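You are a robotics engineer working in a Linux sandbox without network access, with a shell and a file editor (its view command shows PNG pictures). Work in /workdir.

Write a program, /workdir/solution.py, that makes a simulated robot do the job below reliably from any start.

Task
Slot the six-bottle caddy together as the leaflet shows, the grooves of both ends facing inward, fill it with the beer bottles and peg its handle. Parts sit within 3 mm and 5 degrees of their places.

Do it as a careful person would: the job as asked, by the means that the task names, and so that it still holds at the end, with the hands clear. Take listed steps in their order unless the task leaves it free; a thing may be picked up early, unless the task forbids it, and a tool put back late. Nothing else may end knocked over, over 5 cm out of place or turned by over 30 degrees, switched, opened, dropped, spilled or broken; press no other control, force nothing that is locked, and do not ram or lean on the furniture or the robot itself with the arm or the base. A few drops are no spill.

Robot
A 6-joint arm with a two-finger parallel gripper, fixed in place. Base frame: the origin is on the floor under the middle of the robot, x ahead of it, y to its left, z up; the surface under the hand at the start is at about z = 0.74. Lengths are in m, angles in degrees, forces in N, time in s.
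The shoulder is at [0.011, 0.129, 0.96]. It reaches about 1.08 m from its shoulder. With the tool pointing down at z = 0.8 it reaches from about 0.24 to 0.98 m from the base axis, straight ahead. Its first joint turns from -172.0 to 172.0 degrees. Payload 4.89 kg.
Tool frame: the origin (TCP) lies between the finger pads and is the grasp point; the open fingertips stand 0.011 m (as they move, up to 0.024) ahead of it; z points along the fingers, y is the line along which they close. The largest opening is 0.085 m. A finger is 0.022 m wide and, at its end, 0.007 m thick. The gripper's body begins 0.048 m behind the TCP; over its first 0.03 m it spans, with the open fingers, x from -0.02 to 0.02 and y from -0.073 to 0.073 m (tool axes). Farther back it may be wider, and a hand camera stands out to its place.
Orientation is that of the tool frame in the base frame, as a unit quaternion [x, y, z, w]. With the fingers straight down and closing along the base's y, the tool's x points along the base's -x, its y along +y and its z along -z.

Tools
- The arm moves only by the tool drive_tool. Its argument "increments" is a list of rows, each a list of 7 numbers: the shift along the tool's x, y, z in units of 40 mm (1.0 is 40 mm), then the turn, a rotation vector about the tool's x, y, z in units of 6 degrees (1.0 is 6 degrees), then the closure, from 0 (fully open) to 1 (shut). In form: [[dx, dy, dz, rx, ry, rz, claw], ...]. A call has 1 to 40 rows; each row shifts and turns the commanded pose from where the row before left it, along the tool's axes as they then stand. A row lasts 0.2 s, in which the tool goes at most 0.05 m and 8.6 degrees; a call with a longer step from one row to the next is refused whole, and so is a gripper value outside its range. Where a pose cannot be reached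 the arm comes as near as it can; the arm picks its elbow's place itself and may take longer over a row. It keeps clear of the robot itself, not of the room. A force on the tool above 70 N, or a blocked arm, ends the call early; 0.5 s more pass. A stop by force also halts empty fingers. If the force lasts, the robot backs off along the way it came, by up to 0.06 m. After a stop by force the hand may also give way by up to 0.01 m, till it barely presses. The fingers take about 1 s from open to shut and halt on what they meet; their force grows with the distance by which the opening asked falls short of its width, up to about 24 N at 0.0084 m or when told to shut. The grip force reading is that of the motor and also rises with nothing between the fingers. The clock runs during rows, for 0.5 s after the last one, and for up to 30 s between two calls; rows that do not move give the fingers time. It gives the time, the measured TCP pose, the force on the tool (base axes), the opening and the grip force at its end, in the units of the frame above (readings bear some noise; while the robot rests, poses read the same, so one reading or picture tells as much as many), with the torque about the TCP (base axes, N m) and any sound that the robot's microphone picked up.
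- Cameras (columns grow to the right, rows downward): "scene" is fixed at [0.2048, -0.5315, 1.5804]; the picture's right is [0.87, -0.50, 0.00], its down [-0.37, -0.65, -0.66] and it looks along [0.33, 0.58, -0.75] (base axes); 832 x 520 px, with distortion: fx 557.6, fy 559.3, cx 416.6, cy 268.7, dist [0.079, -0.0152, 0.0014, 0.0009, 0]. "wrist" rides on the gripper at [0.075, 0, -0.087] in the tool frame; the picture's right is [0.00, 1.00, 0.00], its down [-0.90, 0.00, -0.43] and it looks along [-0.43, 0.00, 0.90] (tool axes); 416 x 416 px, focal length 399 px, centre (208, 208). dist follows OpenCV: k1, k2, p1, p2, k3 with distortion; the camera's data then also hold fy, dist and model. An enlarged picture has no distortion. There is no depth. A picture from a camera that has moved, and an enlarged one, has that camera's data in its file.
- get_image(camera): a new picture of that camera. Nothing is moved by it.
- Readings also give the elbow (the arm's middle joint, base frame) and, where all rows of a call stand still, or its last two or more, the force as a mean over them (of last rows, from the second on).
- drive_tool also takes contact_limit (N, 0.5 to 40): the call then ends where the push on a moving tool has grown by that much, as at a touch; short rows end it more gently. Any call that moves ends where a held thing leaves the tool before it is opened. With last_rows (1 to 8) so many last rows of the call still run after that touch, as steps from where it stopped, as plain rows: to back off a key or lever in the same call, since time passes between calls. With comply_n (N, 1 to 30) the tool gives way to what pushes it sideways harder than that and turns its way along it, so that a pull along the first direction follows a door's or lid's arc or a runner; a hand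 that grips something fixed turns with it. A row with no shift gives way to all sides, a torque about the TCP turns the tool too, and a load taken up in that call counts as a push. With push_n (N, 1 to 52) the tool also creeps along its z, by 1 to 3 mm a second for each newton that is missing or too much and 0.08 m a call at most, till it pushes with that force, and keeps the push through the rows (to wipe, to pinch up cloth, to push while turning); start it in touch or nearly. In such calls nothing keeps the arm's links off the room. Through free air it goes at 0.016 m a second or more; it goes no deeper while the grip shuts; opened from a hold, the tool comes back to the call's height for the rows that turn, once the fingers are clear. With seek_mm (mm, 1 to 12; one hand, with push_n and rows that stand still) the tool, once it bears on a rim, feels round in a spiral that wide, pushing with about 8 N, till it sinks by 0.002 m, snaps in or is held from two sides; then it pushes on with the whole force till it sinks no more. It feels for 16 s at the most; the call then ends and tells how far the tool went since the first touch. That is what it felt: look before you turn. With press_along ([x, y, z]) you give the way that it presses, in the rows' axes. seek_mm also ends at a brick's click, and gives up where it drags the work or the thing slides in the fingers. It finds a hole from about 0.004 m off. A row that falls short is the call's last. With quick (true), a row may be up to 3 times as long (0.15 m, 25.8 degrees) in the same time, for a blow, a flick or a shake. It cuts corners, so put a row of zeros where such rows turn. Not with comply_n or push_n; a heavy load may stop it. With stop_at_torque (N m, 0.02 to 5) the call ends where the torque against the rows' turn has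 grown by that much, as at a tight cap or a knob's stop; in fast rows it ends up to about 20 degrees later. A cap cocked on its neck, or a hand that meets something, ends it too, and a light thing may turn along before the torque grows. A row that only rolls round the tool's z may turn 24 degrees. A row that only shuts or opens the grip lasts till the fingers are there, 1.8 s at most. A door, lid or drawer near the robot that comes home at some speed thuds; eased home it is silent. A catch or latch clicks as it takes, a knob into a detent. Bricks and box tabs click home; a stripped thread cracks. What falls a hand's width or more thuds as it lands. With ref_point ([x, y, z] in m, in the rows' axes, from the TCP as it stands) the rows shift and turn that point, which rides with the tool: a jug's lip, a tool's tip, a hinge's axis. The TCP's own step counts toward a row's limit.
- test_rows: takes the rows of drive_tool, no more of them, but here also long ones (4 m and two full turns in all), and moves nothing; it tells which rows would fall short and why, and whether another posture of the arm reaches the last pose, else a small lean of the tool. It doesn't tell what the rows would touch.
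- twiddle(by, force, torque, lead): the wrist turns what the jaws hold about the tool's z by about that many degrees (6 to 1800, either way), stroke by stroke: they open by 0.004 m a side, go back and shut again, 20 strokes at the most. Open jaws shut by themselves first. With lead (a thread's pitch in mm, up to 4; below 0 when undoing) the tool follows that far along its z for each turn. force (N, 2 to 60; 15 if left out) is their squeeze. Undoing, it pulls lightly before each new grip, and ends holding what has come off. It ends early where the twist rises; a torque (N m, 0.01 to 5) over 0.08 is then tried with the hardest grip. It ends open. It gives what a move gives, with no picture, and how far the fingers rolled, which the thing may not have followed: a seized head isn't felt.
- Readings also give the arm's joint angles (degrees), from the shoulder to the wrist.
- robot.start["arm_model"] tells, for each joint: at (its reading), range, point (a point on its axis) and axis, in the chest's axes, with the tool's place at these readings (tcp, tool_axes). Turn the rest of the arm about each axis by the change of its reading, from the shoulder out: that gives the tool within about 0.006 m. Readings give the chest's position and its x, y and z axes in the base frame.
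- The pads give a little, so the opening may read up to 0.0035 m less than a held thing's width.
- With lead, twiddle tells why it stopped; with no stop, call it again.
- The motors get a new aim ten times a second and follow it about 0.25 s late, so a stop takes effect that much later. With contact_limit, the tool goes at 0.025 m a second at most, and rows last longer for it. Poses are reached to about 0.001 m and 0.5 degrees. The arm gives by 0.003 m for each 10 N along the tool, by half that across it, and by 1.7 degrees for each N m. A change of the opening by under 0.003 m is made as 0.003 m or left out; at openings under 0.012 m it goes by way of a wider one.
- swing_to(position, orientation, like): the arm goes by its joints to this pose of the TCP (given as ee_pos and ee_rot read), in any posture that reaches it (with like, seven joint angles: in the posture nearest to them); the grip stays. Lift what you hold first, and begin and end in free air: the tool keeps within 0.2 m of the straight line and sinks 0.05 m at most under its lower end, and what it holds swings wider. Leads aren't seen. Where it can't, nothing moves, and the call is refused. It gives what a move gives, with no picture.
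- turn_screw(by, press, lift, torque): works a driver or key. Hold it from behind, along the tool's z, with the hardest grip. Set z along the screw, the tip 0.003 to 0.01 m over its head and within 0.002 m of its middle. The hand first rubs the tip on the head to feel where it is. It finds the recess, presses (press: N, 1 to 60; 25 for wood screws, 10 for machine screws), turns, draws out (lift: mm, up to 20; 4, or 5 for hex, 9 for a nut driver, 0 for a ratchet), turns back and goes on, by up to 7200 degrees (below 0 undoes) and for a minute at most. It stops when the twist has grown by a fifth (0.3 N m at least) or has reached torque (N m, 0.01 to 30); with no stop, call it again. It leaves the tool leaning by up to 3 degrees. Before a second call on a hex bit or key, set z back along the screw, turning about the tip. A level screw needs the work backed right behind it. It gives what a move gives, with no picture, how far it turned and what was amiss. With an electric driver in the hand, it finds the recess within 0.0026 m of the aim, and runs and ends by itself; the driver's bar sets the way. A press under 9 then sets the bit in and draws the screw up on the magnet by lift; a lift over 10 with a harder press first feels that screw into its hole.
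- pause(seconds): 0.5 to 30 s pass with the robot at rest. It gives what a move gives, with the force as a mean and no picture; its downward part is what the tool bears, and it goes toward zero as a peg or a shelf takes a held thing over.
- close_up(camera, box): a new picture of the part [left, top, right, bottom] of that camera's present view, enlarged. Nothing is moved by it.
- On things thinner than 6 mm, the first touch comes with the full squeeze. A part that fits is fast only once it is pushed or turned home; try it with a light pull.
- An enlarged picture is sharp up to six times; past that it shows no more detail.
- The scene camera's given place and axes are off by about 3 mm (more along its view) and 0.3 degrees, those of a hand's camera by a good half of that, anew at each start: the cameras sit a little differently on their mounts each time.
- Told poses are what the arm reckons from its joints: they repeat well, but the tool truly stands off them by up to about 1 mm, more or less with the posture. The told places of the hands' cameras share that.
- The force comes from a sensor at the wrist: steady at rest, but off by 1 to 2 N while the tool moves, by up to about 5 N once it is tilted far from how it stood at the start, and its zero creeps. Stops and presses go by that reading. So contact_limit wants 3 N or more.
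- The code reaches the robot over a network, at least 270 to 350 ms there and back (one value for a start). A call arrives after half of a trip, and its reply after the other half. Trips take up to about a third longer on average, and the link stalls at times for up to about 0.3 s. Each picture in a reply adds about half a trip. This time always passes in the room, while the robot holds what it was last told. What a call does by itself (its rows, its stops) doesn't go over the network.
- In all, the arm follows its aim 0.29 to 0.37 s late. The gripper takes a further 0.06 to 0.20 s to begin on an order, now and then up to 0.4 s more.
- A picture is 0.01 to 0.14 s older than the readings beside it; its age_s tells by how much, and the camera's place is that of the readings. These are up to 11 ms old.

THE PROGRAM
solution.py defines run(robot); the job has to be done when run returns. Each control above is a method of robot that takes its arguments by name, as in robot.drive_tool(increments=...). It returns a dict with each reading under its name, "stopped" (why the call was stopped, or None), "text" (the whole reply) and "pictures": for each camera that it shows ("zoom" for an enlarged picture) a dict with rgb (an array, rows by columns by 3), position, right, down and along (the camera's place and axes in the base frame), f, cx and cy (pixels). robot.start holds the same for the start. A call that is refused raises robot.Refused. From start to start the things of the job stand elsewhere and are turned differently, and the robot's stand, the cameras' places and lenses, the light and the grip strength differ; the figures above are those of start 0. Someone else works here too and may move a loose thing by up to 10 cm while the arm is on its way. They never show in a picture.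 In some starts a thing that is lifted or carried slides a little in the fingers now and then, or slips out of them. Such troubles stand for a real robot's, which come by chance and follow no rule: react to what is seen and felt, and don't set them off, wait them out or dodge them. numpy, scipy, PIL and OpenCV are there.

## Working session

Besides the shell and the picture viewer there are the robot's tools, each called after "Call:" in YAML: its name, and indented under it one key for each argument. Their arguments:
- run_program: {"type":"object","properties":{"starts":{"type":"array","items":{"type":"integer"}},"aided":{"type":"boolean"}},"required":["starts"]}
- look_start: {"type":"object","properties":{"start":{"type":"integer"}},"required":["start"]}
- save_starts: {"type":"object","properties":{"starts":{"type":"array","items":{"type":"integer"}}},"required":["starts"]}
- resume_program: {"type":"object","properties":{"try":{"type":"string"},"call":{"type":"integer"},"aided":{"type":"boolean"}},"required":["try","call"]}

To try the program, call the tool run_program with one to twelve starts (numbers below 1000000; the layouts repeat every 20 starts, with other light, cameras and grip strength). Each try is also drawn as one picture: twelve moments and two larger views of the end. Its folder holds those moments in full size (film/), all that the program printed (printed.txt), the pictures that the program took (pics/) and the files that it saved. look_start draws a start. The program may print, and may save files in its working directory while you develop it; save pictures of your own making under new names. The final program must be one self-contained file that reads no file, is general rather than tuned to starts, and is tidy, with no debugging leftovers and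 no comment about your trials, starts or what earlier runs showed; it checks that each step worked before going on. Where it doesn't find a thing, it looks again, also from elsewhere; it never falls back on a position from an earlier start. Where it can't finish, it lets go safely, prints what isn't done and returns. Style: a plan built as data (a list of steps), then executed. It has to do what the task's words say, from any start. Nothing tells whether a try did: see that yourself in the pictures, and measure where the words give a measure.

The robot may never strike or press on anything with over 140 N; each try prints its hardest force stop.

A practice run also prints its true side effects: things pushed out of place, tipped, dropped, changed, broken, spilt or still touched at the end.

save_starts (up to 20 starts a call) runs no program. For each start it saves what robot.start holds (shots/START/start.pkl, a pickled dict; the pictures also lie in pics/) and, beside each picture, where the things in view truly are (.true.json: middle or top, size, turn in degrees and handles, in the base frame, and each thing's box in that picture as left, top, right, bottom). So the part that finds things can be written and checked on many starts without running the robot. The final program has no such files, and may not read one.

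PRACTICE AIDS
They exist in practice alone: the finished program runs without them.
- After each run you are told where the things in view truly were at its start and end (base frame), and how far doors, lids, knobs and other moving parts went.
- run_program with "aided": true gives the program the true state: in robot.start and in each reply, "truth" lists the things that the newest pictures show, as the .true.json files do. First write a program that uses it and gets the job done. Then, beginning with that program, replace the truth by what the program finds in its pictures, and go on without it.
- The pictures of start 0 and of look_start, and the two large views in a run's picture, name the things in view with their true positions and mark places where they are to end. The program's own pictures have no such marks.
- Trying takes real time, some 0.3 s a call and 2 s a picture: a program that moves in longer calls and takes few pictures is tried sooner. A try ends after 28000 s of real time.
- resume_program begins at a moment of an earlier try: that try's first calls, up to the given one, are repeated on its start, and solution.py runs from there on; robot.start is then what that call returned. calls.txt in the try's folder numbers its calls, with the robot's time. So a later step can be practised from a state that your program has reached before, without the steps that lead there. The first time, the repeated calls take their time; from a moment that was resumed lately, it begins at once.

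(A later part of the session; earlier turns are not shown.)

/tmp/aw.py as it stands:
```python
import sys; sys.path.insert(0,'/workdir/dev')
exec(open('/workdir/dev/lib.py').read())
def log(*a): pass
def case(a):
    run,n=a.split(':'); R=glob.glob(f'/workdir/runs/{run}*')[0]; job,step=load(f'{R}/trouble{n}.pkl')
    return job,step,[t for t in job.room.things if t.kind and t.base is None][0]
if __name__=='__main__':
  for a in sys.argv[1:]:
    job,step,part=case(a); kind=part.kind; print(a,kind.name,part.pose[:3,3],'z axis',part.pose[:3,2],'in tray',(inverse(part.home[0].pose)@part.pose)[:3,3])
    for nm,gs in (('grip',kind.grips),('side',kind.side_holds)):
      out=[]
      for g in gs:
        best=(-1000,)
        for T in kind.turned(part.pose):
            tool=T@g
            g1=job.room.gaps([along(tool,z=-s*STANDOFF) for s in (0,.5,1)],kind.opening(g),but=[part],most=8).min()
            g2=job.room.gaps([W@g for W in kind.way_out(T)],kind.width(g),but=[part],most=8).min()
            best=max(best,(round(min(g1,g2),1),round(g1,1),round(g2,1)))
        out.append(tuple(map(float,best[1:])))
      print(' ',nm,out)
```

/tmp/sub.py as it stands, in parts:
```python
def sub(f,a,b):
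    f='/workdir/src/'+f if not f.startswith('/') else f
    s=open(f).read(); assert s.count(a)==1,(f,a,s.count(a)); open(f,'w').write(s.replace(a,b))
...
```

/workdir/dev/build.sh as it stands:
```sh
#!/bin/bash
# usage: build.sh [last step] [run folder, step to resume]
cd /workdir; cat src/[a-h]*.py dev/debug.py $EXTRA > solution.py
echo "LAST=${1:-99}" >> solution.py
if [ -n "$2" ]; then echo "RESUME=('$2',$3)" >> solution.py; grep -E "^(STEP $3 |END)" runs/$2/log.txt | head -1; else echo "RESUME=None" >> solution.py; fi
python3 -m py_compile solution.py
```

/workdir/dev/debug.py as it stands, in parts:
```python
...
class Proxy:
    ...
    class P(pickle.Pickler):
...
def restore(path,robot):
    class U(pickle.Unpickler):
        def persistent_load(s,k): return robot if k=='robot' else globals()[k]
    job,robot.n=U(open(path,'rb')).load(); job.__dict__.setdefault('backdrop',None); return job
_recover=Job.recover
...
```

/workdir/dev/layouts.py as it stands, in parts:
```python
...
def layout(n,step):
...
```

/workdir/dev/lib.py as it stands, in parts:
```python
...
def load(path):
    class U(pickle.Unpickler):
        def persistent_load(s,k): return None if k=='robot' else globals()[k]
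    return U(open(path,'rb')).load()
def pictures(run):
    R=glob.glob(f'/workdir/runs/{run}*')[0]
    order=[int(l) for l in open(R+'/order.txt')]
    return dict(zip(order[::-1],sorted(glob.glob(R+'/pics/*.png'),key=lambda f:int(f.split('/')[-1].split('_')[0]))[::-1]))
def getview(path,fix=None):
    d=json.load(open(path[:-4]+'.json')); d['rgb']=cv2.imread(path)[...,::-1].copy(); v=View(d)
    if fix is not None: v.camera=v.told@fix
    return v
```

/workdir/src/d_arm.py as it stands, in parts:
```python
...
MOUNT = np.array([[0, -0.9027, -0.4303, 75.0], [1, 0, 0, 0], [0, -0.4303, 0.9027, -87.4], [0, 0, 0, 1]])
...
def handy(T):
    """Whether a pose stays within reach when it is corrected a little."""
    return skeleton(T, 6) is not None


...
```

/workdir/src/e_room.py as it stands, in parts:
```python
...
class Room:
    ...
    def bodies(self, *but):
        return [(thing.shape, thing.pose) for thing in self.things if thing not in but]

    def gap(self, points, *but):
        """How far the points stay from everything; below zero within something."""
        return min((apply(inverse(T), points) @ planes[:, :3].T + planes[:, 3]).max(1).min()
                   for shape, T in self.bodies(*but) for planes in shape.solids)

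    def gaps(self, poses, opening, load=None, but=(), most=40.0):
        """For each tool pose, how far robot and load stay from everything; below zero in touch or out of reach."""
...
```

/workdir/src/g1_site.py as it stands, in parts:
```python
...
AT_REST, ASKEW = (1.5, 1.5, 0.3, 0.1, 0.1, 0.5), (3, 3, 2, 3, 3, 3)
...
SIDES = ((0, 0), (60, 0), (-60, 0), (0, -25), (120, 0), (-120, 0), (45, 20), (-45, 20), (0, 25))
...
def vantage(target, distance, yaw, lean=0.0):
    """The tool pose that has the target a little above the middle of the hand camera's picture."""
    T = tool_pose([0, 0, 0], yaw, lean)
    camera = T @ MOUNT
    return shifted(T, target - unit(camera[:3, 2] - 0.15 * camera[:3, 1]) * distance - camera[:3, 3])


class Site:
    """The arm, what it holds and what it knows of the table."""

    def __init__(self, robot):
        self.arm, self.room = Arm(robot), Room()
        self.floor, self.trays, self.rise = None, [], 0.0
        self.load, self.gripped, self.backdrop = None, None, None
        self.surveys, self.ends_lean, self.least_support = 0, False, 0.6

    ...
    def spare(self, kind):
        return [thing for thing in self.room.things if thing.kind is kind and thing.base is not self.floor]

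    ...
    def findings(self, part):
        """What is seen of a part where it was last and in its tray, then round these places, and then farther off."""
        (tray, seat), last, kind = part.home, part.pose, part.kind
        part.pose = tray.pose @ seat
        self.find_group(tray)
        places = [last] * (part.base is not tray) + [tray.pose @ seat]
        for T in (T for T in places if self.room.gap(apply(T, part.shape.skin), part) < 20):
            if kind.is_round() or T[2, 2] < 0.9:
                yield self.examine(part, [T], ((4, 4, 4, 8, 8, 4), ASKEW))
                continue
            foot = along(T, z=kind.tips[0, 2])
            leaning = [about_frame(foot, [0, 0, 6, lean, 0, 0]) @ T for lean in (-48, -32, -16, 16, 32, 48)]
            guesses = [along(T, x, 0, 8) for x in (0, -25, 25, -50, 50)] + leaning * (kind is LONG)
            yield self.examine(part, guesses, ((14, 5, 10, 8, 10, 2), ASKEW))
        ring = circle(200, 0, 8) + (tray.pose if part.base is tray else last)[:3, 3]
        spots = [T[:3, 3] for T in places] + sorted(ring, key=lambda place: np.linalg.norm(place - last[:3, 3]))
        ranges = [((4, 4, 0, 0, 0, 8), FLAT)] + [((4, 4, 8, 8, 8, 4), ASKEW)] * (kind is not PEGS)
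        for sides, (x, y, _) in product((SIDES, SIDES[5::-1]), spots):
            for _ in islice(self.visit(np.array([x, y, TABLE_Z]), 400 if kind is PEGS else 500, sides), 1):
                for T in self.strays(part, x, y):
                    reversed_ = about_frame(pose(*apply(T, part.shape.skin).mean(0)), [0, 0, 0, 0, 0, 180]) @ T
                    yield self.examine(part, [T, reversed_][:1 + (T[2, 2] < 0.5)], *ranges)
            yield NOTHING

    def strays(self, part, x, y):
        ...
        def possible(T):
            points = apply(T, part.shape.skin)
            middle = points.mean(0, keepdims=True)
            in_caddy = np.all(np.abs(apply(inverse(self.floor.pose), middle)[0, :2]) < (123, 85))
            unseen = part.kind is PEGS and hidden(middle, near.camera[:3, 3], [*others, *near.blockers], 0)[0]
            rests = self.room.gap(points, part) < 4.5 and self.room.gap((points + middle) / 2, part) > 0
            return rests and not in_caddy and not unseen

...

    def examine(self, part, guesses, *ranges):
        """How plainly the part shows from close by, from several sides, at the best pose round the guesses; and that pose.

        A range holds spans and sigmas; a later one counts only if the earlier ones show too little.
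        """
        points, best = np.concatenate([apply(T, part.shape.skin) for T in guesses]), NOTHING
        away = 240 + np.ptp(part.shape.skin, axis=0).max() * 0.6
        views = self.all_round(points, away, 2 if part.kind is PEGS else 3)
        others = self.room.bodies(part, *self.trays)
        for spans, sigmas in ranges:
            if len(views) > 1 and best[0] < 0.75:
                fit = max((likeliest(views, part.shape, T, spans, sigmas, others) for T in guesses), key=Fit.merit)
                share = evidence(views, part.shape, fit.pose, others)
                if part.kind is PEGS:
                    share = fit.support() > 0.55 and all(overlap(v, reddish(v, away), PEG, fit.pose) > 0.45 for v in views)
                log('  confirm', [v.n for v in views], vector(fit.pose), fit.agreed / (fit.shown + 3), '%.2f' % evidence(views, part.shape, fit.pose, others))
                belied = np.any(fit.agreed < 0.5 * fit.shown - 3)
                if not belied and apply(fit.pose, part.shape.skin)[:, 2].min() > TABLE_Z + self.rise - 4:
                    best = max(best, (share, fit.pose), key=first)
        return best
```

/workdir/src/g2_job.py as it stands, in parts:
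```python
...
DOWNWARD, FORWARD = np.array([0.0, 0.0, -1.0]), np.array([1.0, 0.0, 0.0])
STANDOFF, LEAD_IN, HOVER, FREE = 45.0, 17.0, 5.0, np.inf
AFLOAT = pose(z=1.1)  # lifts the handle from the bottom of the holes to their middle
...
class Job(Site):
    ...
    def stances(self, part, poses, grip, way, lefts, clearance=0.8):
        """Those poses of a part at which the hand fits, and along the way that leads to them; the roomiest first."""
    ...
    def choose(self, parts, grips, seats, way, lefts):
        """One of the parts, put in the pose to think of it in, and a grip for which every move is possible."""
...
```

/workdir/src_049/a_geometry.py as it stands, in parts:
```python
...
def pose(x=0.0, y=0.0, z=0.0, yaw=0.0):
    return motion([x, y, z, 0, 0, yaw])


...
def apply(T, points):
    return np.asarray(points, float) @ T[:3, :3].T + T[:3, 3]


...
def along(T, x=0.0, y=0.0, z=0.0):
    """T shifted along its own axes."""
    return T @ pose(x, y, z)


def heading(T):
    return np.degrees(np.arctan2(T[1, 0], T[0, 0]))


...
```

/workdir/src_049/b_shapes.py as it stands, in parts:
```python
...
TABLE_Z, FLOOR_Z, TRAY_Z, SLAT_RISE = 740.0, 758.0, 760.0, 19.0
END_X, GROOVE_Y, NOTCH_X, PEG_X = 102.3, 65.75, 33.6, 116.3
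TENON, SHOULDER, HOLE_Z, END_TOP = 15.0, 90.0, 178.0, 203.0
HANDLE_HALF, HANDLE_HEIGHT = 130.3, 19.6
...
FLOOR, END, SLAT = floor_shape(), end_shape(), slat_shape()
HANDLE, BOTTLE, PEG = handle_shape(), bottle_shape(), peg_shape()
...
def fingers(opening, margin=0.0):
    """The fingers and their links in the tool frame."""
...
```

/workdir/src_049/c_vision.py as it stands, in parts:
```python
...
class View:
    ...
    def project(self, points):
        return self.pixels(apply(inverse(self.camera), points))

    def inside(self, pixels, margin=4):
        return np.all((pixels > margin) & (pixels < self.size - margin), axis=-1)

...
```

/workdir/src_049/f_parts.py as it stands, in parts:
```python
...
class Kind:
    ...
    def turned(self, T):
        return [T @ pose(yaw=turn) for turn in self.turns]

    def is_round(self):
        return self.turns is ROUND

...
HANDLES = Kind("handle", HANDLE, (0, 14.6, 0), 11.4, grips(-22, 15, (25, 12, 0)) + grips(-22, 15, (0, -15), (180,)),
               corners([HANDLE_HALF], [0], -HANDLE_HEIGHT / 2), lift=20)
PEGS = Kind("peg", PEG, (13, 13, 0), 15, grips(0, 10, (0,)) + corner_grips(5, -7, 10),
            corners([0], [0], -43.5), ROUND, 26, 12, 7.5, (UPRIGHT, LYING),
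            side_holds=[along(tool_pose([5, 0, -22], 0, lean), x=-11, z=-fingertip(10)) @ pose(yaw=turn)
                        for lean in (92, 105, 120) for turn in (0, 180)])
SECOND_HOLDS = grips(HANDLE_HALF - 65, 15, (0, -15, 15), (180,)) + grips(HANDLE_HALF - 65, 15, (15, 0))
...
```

```bash
cd /workdir; awk '/^STEP 4/{p=1} /^STEP 5/{p=0} /^STEP 8/{p=1} /^STEP 9/{p=0} p' runs/050_start134/log.txt | grep -E "STEP|TROUBLE|confirm|strays|choose|placed|feel" | cut -c1-190; echo; awk '/^STEP 3/{p=1} /^STEP 4/{p=0} p' runs/050_start139/log.txt | grep -vE "^   d|align" | cut -c1-220 | head -20
```

```text
STEP 4 maple slat call 121 real 392 cpu 49
  choose [689.99 437.09 779.53] grip [0] roll 27
TROUBLE 131 Missing('the maple slat slipped out of the fingers')
  confirm [139, 141, 143] [701.5  436.89 781.94  12.88   0.    -1.52] [0.89 0.51 0.95] 0.48
  strays [145, 146] (array([696., 442., 763.]), 0.53) (array([697., 470., 763.]), 0.53) (array([689., 468., 763.]), 0.51) (array([696., 440., 763.]), 0.51)
  confirm [148, 150, 152] [694.54 438.76 763.31  89.99  -1.24  -1.24] [0.9  0.06 0.89] 0.25
  confirm [148, 150, 152] [695.71 442.61 771.1   98.44  -1.24  -1.16] [0.92 0.88 0.88] 0.48
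  confirm [154, 156, 158] [695.15 466.34 763.42   1.75 126.48 126.48] [0.92 0.22 0.89] 0.22
  confirm [154, 156, 158] [695.58 442.53 770.27  98.35  -1.27  -1.11] [0.94 0.87 0.88] 0.50
  strays [160, 161] (array([695., 441., 763.]), 0.57) (array([695., 469., 763.]), 0.52) (array([689., 502., 763.]), 0.48) (array([688., 471., 763.]), 0.47)
  confirm [163, 165, 167] [694.41 438.59 763.41  89.99  -1.23  -1.23] [0.89 0.18 0.89] 0.27
  confirm [163, 165, 167] [694.63 467.55 760.33   2.01 126.5  126.8 ] [0.9  0.84 0.91] 0.41
  confirm [169, 171, 173] [694.37 438.32 763.43  89.99  -1.2   -1.2 ] [0.87 0.18 0.9 ] 0.25
  confirm [169, 171, 173] [692.97 439.18 758.9   93.54  -1.6   -0.87] [0.94 0.86 0.92] 0.38
  strays [175, 176] (array([738., 414., 763.]), 0.58) (array([739., 442., 763.]), 0.53) (array([911., 576., 743.]), 0.52) (array([731., 448., 788.]), 0.42)
  confirm [178, 180, 182] [734.66 437.14 763.23   1.18 126.75 126.75] [0.58 0.23 0.56] 0.11
  confirm [178, 180, 182] [738.03 436.03 768.81   1.65 118.66 133.94] [0.74 0.76 0.74] 0.27
  confirm [184, 186, 188] [734.32 437.21 763.22   1.08 126.79 126.79] [0.56 0.24 0.57] 0.17
  confirm [184, 186, 188] [734.5  411.04 758.81  87.85   6.64  -5.18] [0.52 0.37 0.45] 0.13
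  strays [190, 191] (array([702., 544., 763.]), 0.57) (array([703., 550., 763.]), 0.51) (array([704., 577., 763.]), 0.48) (array([695., 439., 763.]), 0.46)
  confirm [193, 195, 197] [697.44 539.59 763.31   1.68 126.51 126.51] [0.68 0.24 0.62] 0.20
  confirm [193, 195, 197] [700.83 538.95 767.98   1.24 118.4  134.  ] [0.73 0.52 0.7 ] 0.37
  confirm [199, 201, 203] [704.61 553.23 763.29  89.99  -1.23  -1.23] [0.51 0.54 0.2 ] 0.27
  confirm [199, 201, 203] [705.49 554.77 756.7   94.98  -1.16  -1.25] [0.55 0.54 0.65] 0.48
  strays [205, 206] (array([699., 542., 763.]), 0.45) (array([698., 514., 763.]), 0.45) (array([688., 473., 763.]), 0.38) (array([689., 471., 788.]), 0.38)
  strays [208, 209] (array([694., 429., 763.]), 0.58) (array([692., 440., 763.]), 0.52) (array([496., 486., 788.]), 0.49) (array([694., 411., 763.]), 0.47)
  confirm [211, 213, 215] [692.5  432.25 763.27   2.02 126.36 126.36] [0.75 0.64 0.71] 0.34
  confirm [211, 213, 215] [691.88 404.91 771.24  95.43  -3.76   3.19] [0.58 0.9  0.46] 0.54
  confirm [217, 219, 221] [692.56 437.45 763.24   0.64 126.99 126.99] [0.53 0.45 0.62] 0.38
  confirm [217, 219, 221] [ 693.41  436.92  769.03   -6.31 -123.97 -124.66] [0.91 0.46 0.87] 0.38
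  strays [223, 224] (array([495., 496., 788.]), 0.54) (array([496., 438., 788.]), 0.53) (array([486., 412., 788.]), 0.47) (array([494., 470., 788.]), 0.46)
  confirm [226, 228, 230] [498.13 490.69 788.39   0.     0.    89.76] [0.46 0.42 0.48] 0.41
  confirm [226, 228, 230] [499.32 489.69 788.27   8.28   2.01  89.16] [0.79 0.88 0.49] 0.40
  confirm [232, 234, 236] [497.36 441.96 788.43   0.     0.    86.98] [0.52 0.44 0.4 ] 0.23
  confirm [232, 234, 236] [498.85 437.01 785.53  -1.89   9.68  83.49] [0.55 0.48 0.33] 0.46
  strays [238, 239] (array([685., 380., 788.]), 0.57) (array([684., 349., 788.]), 0.52) (array([693., 413., 763.]), 0.45) (array([692., 380., 763.]), 0.45)
  confirm [241, 243, 245] [688.36 385.05 788.41   0.     0.     8.83] [0.35 0.3  0.38] 0.33
  confirm [241, 243, 245] [687.1  385.91 782.98   7.27  -0.54   8.91] [0.37 0.43 0.38] 0.34
  confirm [247, 249, 251] [688.1  350.78 788.48   0.     0.     8.2 ] [0.36 0.29 0.33] 0.32
  confirm [247, 249, 251] [684.25 352.79 782.18   8.85  -4.61   9.93] [0.36 0.37 0.32] 0.31
  strays [253, 254] (array([685., 367., 788.]), 0.7) (array([690., 344., 763.]), 0.55) (array([618., 107., 788.]), 0.48) (array([658., 337., 763.]), 0.44)
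  confirm [256, 258, 260] [688.34 368.08 788.34   0.     0.    -1.91] [0.68 0.6  0.72] 0.77
  choose [687.22 335.09 779.42] grip [0] roll 20
  feel [1] level 90.0 left 88.6 miss [ 0.6   0.01 87.34  0.59  0.26 89.9 ] felt [0. 0. 0. 0. 0. 0.]
  feel [] level 90.0 left 81.3 miss [-0.44  0.13 81.29 -0.44  0.38 81.4 ] felt [-0.22 -0.29 -0.    0.    0.    0.  ]
  placed [-0.6   0.41  0.03 -0.   -0.    0.14] floor [701.36 117.7  758.33  -0.01  -0.02  91.43]
STEP 8 maple slat call 385 real 966 cpu 142
  choose [687.36 369.24 779.5 ] grip [0] roll 22
TROUBLE 392 Missing('the fingers missed the maple slat')
  confirm [401, 403, 405] [675.82 364.03 784.55  12.98  -0.49  -1.42] [0.92 0.44 0.81] 0.32
  strays [407, 408] (array([689., 406., 763.]), 0.65) (array([690., 434., 763.]), 0.61) (array([692., 436., 788.]), 0.57) (array([687., 372., 763.]), 0.5)
  confirm [410, 412, 414] [688.42 407.18 763.23  89.99  -1.38  -1.38] [0.81 0.21 0.77] 0.26
  confirm [410, 412, 414] [690.07 432.5  771.67   1.86 130.83 122.42] [0.87 0.9  0.86] 0.16
  confirm [416, 418, 420] [688.62 407.67 763.19  89.99  -1.53  -1.53] [0.65 0.41 0.63] 0.21
  confirm [416, 418, 420] [688.74 432.65 771.67   1.78 131.89 121.13] [0.83 0.9  0.82] 0.05
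  strays [422, 423] (array([693., 439., 788.]), 0.67) (array([700., 405., 763.]), 0.64) (array([701., 439., 763.]), 0.61) (array([693., 434., 763.]), 0.44)
  confirm [425, 427, 429] [690.87 436.29 788.5    0.     0.    -2.03] [0.65 0.65 0.68] 0.75
  confirm [425, 427, 429] [691.1  437.48 780.59   7.57  -0.    -1.56] [0.9  0.65 0.95] 0.61
  choose [690.87 436.29 788.5 ] grip [0] roll 28
  feel [] level 34.0 left 25.1 miss [-0.69  0.42 24.77 -0.69 -0.39 25.4 ] felt [0. 0. 0. 0. 0. 0.]
  placed [-0.62  0.93 -0.01 -0.    0.    0.11] floor [701.24 117.33 758.21   0.     0.01  91.27]

STEP 3 maple slat call 79 real 326 cpu 46
  choose [660.31 472.28 779.8 ] grip [0] roll 29
  fit [82, 83] [-0.48  0.3   0.34  0.02 -0.02 -0.01] sup [0.98 0.78] [ 311 1478] 0.3s
  fit [84] [ 0.01 -0.03 -0.03  0.    0.    0.02] sup [0.97] [178] 0.0s
  fit [86] [ 1.03  0.11 -0.1   0.    0.   -0.02] sup [0.97] [131] 0.0s
  fit [92, 93] [ 0.18  0.26 -0.21 -0.01 -0.   -0.07] [-0.17 -0.43 -0.05 -0.   -0.02 -0.  ] sup [0.93 0.93 0.96 0.94] [445 710  82 116] 0.3s
  fit [95, 96] [-0.01 -0.46 -0.09  0.    0.01  0.  ] [ 0.83  0.29  0.03  0.   -0.01 -0.03] sup [0.95 0.94 0.94 0.46] [173 563  80  49] 0.2s
  SLID 95  [ 1.52 -0.05  4.82]
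  fit [95, 96] [ 0.01 -0.01 -0.07 -0.    0.01 -0.02] [ 0.01  0.02  0.    0.01  0.01 -0.03] sup [0.95 0.94 0.95 0.94] [173 561  77  46] 0.2s
  feel [1] level 90.0 left 89.4 miss [ 1.23  0.16 87.96  1.21  0.02 90.76] felt [0. 0. 0. 0. 0. 0.]
  fit [101, 102] [ 0.37  0.36 -0.07 -0.    0.01  0.05] [-0.03  0.06  0.02 -0.   -0.03 -0.01] sup [0.98 0.92 0.96 0.93] [193 515  77  42] 0.3s
  feel [1] level 90.0 left 88.9 miss [ 0.44  0.08 87.61  0.42 -0.16 90.28] felt [-0.22 -0.29 -0.    0.    0.    0.  ]
  fit [107, 108] [ 0.09 -0.08 -0.04 -0.    0.01 -0.04] [-0.11  0.05  0.01 -0.   -0.02 -0.01] sup [0.97 0.93 0.94 0.93] [193 515  77  42] 0.2s
  feel [1] level 90.0 left 88.9 miss [ 0.79 -0.37 87.71  0.78  0.25 90.14] felt [-0.22  0.47 -0.    0.    0.    0.12]
  fit [114, 115] [-0.09  0.01  0.02 -0.01  0.02  0.01] [-0.12  0.07 -0.01 -0.    0.01 -0.01] sup [0.97 0.92 0.94 0.94] [198 515  77  44] 0.2s
  feel [1] level 90.0 left 88.2 miss [ 0.6   0.06 86.9   0.58  0.14 89.48] felt [-1.4   0.09  0.    0.    0.    0.02]
  fit [124, 125] [-0.16 -0.03  0.05 -0.    0.01  0.02] [-0.11  0.04  0.   -0.   -0.02 -0.02] sup [0.97 0.93 0.94 0.93] [192 516  77  42] 0.2s
  feel [1] level 90.0 left 88.6 miss [ 0.18  0.24 87.37  0.17  0.21 89.82] felt [ 0.93  0.21 -0.    0.    0.    0.03]
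  fit [131, 132] [-0.16 -0.08 -0.05  0.    0.02  0.01] [-0.11  0.05  0.   -0.   -0.02 -0.01] sup [0.96 0.92 0.94 0.93] [205 515  77  42] 0.3s
  feel [1] level 90.0 left 88.3 miss [-0.03 -0.2  87.03 -0.05 -0.   89.5 ] felt [ 1.17 -0.49  0.    0.    0.   -0.04]
```

```bash
cd /workdir; cat /tmp/v.py; python3 /tmp/v.py 050_start134:139,141,143,425,427,429
```

```text
import sys; sys.path.insert(0,'/workdir/dev')
exec(open('/workdir/dev/lib.py').read())
ims=[]
for a in sys.argv[1:]:
    run,ns=a.split(':'); P=pictures(run)
    for k in ns.split(','):
        k=min(n for n in P if n>=int(k)); im=cv2.resize(getview(P[k]).rgb,(400,400)); cv2.putText(im,str(k),(4,16),0,.5,(0,255,255)); ims.append(im)
write('p',grid(ims,min(4,len(ims))))
```

View /workdir/view/p.png

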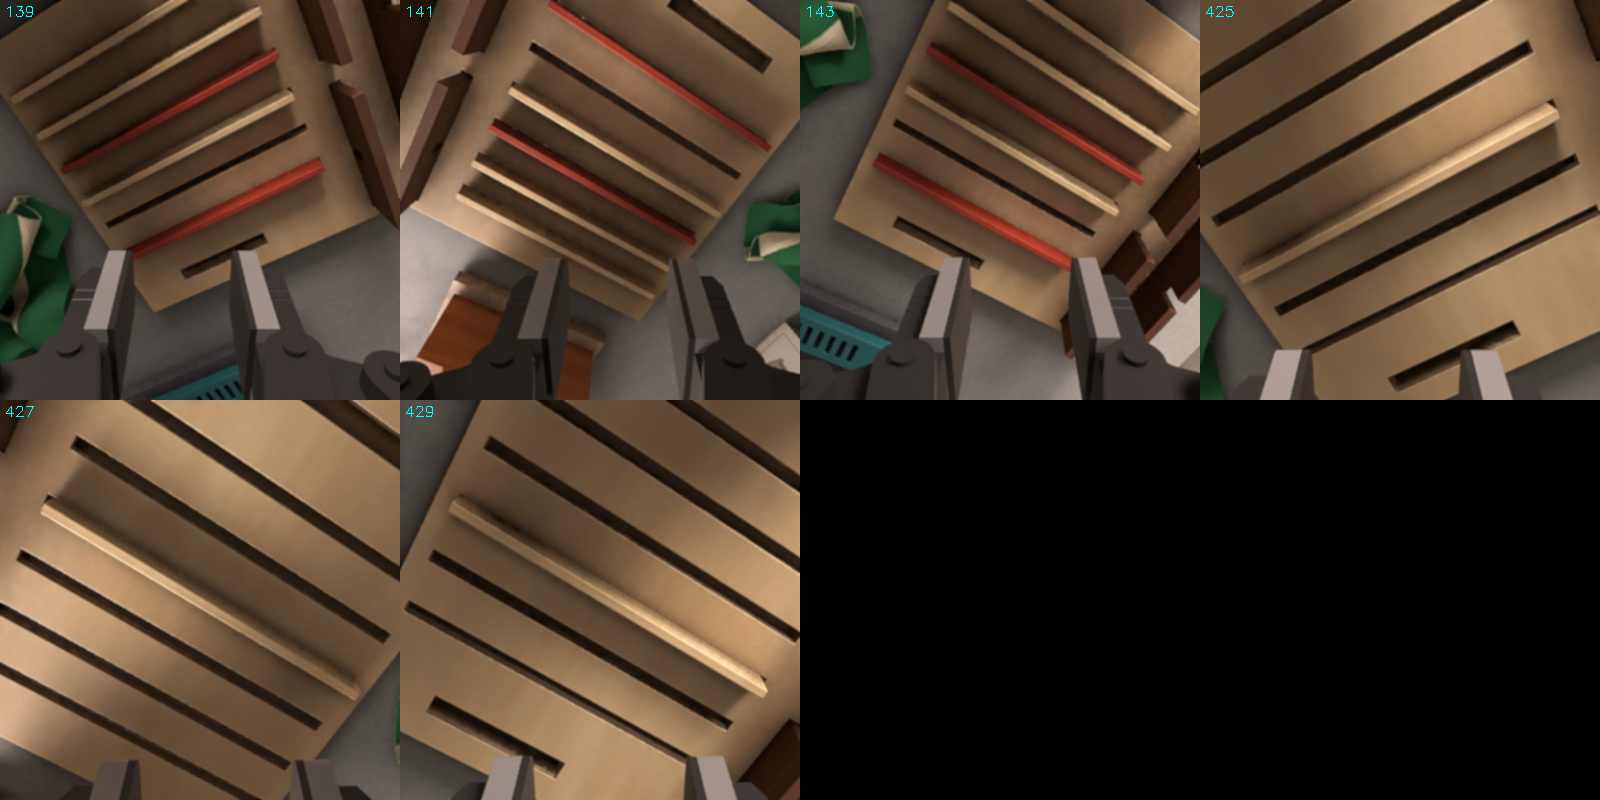

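```bash
cd /workdir; cat > /tmp/ed.py <<'E'
exec(open('/tmp/sub.py').read())
sub('g1_site.py','''    def examine(self, part, guesses, *ranges):
''','''    def examine(self, part, guesses, *ranges, sunk=False):
''')
sub('g1_site.py','''        A range holds spans and sigmas; a later one counts only if the earlier ones show too little.
''','''        A range holds spans and sigmas; a later one counts only if the earlier ones show too little.
        Trays hide only a part that is taken to be sunk in one.
''')
sub('g1_site.py','''        others = self.room.bodies(part, *self.trays)
        for spans''','''        others = self.room.bodies(part, *(() if sunk else self.trays))
        for spans''')
sub('g1_site.py','''                belied = np.any(fit.agreed < 0.5 * fit.shown - 3)
                if not belied and apply(fit.pose, part.shape.skin)[:, 2].min() > TABLE_Z + self.rise - 4:
''','''                skin, belied = apply(fit.pose, part.shape.skin), np.any(fit.agreed < 0.5 * fit.shown - 3)
                clear = self.room.gap(core(skin), part, *self.trays) > -1 and skin[:, 2].min() > TABLE_Z + self.rise - 4
                if clear and not belied:
''')
sub('g1_site.py','self.room.gap((points + middle) / 2, part) > 0','self.room.gap(core(points), part) > 0')
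sub('g1_site.py','''class Site:''','''def core(points):
    return (points + points.mean(0)) / 2


class Site:''')
sub('g1_site.py','''        places = [last] * (part.base is not tray) + [tray.pose @ seat]
''','''        places = [last] * (part.base is not tray) + [tray.pose @ seat]
        if kind.side_holds and not kind.is_round():
            yield self.examine(part, places[-1:], ((2, 1, 0, 4, 0, 0), (1.5, 1, 0.5, 3, 0.3, 0.5)), sunk=True)
''')
E
python3 /tmp/ed.py; cat > /tmp/ex.py <<'E'
exec(open('/tmp/aw.py').read().split("if __name__")[0])
import re
def log(*a): print(*a)
for R in sorted(glob.glob('/workdir/runs/050_*')):
    L=open(R+'/log.txt').read()
    for m in re.finditer(r"TROUBLE (\d+) Missing\('the (?:fingers missed the )?(maple slat|red slat|long divider|short divider)",L):
        n=int(m[1]); job,step=load(f'{R}/trouble{n}.pkl'); P=pictures(R.split('/')[-1])
        part=[t for t in job.room.things if t.kind and t.base is None and t.kind.name==m[2]][0]
        for c in list(re.finditer(r'confirm \[([\d, ]+)\].*',L[m.start():]))[:1]:
            views=[]
            for k in eval(c[1]):
                v=getview(P[k],job.arm.hand_fix); v.n=k; v.blockers=[(fingers(30,2.0),v.told@inverse(MOUNT))]; views.append(v)
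            print(R[-3:],n,m[2],'was',c[0][:120])
            job.all_round=lambda *a:views
            for q in [part]+[t for t in job.room.things if t.kind and t.kind.side_holds and t.kind is not PEGS and t is not part and t.home[0] is part.home[0]]:
                T=q.home[0].pose@q.home[1]
                if not all(v.inside(v.project(T[:3,3])) for v in views): continue
                print('  ',q.kind.name,'*'*(q is part),'in tray' if q.base is q.home[0] else 'gone',end=''); job.examine(q,[T],((2, 1, 0, 4, 0, 0), (1.5, 1, 0.5, 3, 0.3, 0.5)),sunk=True)
E
OMP_NUM_THREADS=1 python3 /tmp/ex.py 2>&1 | cut -c1-170
```

```text
134 131 maple slat was confirm [139, 141, 143] [701.5  436.89 781.94  12.88   0.    -1.52] [0.89 0.51 0.95] 0.48
   maple slat * gone  confirm [139, 141, 143] [691.42 437.8  779.97   3.98  -0.03  -1.62] [0.9  0.42 0.87] 0.61
   maple slat  in tray  confirm [139, 141, 143] [686.99 335.29 779.84  -1.23   0.05  -1.44] [0.93 0.85 0.93] 0.74
   maple slat  in tray  confirm [139, 141, 143] [687.71 369.8  779.92  -0.27  -0.01  -1.47] [0.95 0.61 0.95] 0.93
   red slat  in tray  confirm [139, 141, 143] [688.53 403.36 780.03   1.92  -0.02  -1.4 ] [0.9  0.94 0.94] 0.79
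   maple slat  gone  confirm [139, 141, 143] [690.61 473.87 779.7   -2.16   0.03  -1.48] [0.18 0.79 0.24] 0.35
   red slat  in tray  confirm [139, 141, 143] [691.41 505.51 779.8    1.1   -0.02  -1.47] [0.92 0.4  0.93] 0.86
Traceback (most recent call last):
  File "/tmp/ex.py", line 8, in <module>
    part=[t for t in job.room.things if t.kind and t.base is None and t.kind.name==m[2]][0]
         ~~~~~~~~~~~~~~~~~~~~~~~~~~~~~~~~~~~~~~~~~~~~~~~~~~~~~~~~~~~~~~~~~~~~~~~~~~~~~~~^^^
IndexError: list index out of range
```

```bash
cd /workdir; sed -i 's/part=\[t for t in job.room.things if t.kind and t.base is None and t.kind.name==m\[2\]\]\[0\]/part=[t for t in job.room.things if t.kind and (t.base is None or t.misses) and t.kind.name==m[2]][0]/' /tmp/ex.py; OMP_NUM_THREADS=1 python3 /tmp/ex.py 2>&1 | cut -c1-170 | tail -n +8
```

```text
134 392 maple slat was confirm [401, 403, 405] [675.82 364.03 784.55  12.98  -0.49  -1.42] [0.92 0.44 0.81] 0.32
   maple slat * in tray  confirm [401, 403, 405] [687.29 368.02 779.59  -0.39   0.01  -1.41] [0.3  0.12 0.62] 0.26
   maple slat  gone  confirm [401, 403, 405] [685.63 333.23 779.63  -4.05   0.05  -1.31] [0.75 0.07 0.85] 0.15
   red slat  gone  confirm [401, 403, 405] [689.5  405.97 779.48  -3.15   0.04  -1.46] [0.16 0.83 0.14] 0.34
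   maple slat  gone  confirm [401, 403, 405] [691.12 438.34 779.69  -1.15   0.06  -1.67] [0.94 0.33 0.93] 0.80
   maple slat  gone  confirm [401, 403, 405] [690.59 470.96 779.65  -4.2    0.06  -1.47] [0.26 0.82 0.27] 0.35
   short divider  in tray  confirm [401, 403, 405] [553.03 368.66 811.78  -0.24  -0.22  88.34] [0.93 0.93 0.45] 0.86
139 329 long divider was confirm [337, 339, 341] [481.25 442.23 821.88   1.95  -1.21  89.93] [0.95 0.92 0.85] 0.94
   long divider * gone  confirm [337, 339, 341] [481.62 442.09 818.45  -0.46  -0.47  89.55] [0.7  0.89 0.71] 0.81
   maple slat  gone  confirm [337, 339, 341] [662.62 437.63 780.34   0.9    0.03  -0.21] [0.1  0.15 0.89] 0.20
   short divider  in tray  confirm [337, 339, 341] [524.64 366.74 812.45   0.4    0.29  89.6 ] [0.97 0.94 0.92] 0.96
   short divider  in tray  confirm [337, 339, 341] [525.51 511.88 812.63   0.28   0.26  89.79] [0.93 0.93 0.95] 0.96
140 156 red slat was confirm [164, 166, 168] [611.02 458.71 782.84  -1.7    1.96  -0.16] [0.93 0.84 0.94] 0.89
   red slat * gone  confirm [164, 166, 168] [609.91 458.45 779.98   2.34   0.    -0.18] [0.61 0.58 0.59] 0.71
   red slat  in tray  confirm [164, 166, 168] [611.81 355.77 779.79   2.09  -0.01  -0.26] [0.92 0.91 0.9 ] 0.95
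   maple slat  gone  confirm [164, 166, 168] [611.46 389.35 779.91  -0.46  -0.02  -0.3 ] [0.9  0.29 0.89] 0.71
   maple slat  gone  confirm [164, 166, 168] [613.09 423.11 779.97  -3.72  -0.02  -0.36] [0.62 0.24 0.64] 0.46
   short divider  in tray  confirm [164, 166, 168] [477.4  463.77 811.92  -0.47  -0.5   89.57] [0.89 0.93 0.84] 0.93
```

```bash
cd /workdir; cat > /tmp/ed.py <<'E'
exec(open('/tmp/sub.py').read())
sub('g1_site.py','''        if kind.side_holds and not kind.is_round():
            yield self.examine(part, places[-1:], ((2, 1, 0, 4, 0, 0), (1.5, 1, 0.5, 3, 0.3, 0.5)), sunk=True)
''','')
sub('g1_site.py','''            yield self.examine(part, guesses, ((14, 5, 10, 8, 10, 2), ASKEW))
''','''            yield self.examine(part, guesses, ((14, 5, 10, 8, 10, 2), ASKEW))
        if kind.shape is SLAT:
            yield self.examine(part, places[-1:], ((2, 1, 0, 4, 0, 0), (1.5, 1, 0.5, 3, 0.3, 0.5)), sunk=True)
''')
sub('g1_site.py','if clear and not belied:','if clear and (sunk or not belied):')
E
python3 /tmp/ed.py; sed -i "s/job.__dict__.setdefault('backdrop',None)/job.__dict__.setdefault('least_support',0.6)/" dev/debug.py
cat > /tmp/lay.py <<'E'
exec(open('/workdir/dev/layouts.py').read())
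for n in range(20):
    job=layout(n,18); f=job.floor.pose; out=[]
    seats=HANDLES.turned(pose(z=HOLE_Z + HANDLE_HEIGHT / 2) @ AFLOAT); lefts=(END_X,END_X + 6 + HANDLE_HALF+LEAD_IN)
    part,grip=job.choose(job.spare(HANDLES),HANDLES.grips,[f@s for s in seats],FORWARD,lefts)
    e=job.stances(part,[f@s for s in seats],grip,FORWARD,lefts)[0]; part.pose=along(e,-END_X); part.base=job.floor
    pts=np.concatenate([apply(T,HANDLE.skin) for T in (part.pose,e)]); 
    vs=[s for s in SIDES[1:] if handy(T:=vantage(pts.mean(0),380,*s)) and job.room.gaps([T],26)[0]>20]
    sh=[i for i,g in enumerate(SECOND_HOLDS) if job.stances(part,[e],g,FORWARD,(0,END_X)) and job.stances(part,[part.pose],g,DOWNWARD,(0,0))]
    print(n,round(heading(e)),[i for i,g in enumerate(HANDLES.grips) if g is grip],vs[:4],sh)
E
OMP_NUM_THREADS=1 python3 /tmp/lay.py
```

```text
0 27 [1] [(60, 0), (-60, 0), (0, -25), (120, 0)] [0, 1, 2, 3, 4]
1 9 [0] [(60, 0), (-60, 0), (120, 0), (-120, 0)] [3, 4]
2 -87 [0] [(60, 0), (-60, 0), (120, 0), (-120, 0)] [0, 1, 2, 3, 4]
3 16 [1] [(60, 0), (-60, 0), (120, 0), (-120, 0)] [0, 1, 2, 3, 4]
4 -88 [0] [(60, 0), (-60, 0), (120, 0), (-120, 0)] [0, 1, 2, 3, 4]
5 2 [0] [(60, 0), (-60, 0), (120, 0), (-120, 0)] [3, 4]
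6 88 [0] [(60, 0), (-60, 0), (120, 0), (-120, 0)] [0, 1, 2, 3, 4]
7 81 [0] [(60, 0), (-60, 0), (120, 0), (-120, 0)] [0, 1, 2, 3, 4]
8 11 [1] [(60, 0), (-60, 0), (120, 0), (-120, 0)] [0, 1, 2, 3, 4]
9 88 [0] [(60, 0), (-60, 0), (120, 0), (-120, 0)] [0, 1, 2, 3, 4]
10 82 [0] [(60, 0), (-60, 0), (120, 0), (-120, 0)] [0, 1, 2, 3, 4]
11 -95 [0] [(60, 0), (-60, 0), (120, 0), (-120, 0)] [0, 1, 2, 3, 4]
12 -80 [0] [(60, 0), (-60, 0), (120, 0), (-120, 0)] [0, 1, 2, 3, 4]
13 -4 [1] [(60, 0), (-60, 0), (0, -25), (120, 0)] [3, 4]
14 -89 [0] [(60, 0), (-60, 0), (120, 0), (-120, 0)] [0, 1, 2, 3, 4]
15 -6 [0] [(60, 0), (-60, 0), (120, 0), (-120, 0)] [3, 4]
16 87 [0] [(60, 0), (-60, 0), (120, 0), (-120, 0)] [0, 1, 2, 3, 4]
17 94 [0] [(60, 0), (-60, 0), (120, 0), (-120, 0)] [0, 1, 2, 3, 4]
18 7 [1] [(60, 0), (-60, 0), (120, 0), (-120, 0)] [3, 4]
19 88 [0] [(60, 0), (-60, 0), (120, 0), (-120, 0)] [0, 1, 2, 3, 4]
```

```bash
cd /workdir; rm -rf runs/050_start13[3578] runs/050_start14[12]; dev/build.sh
```

```text
(no output)
```

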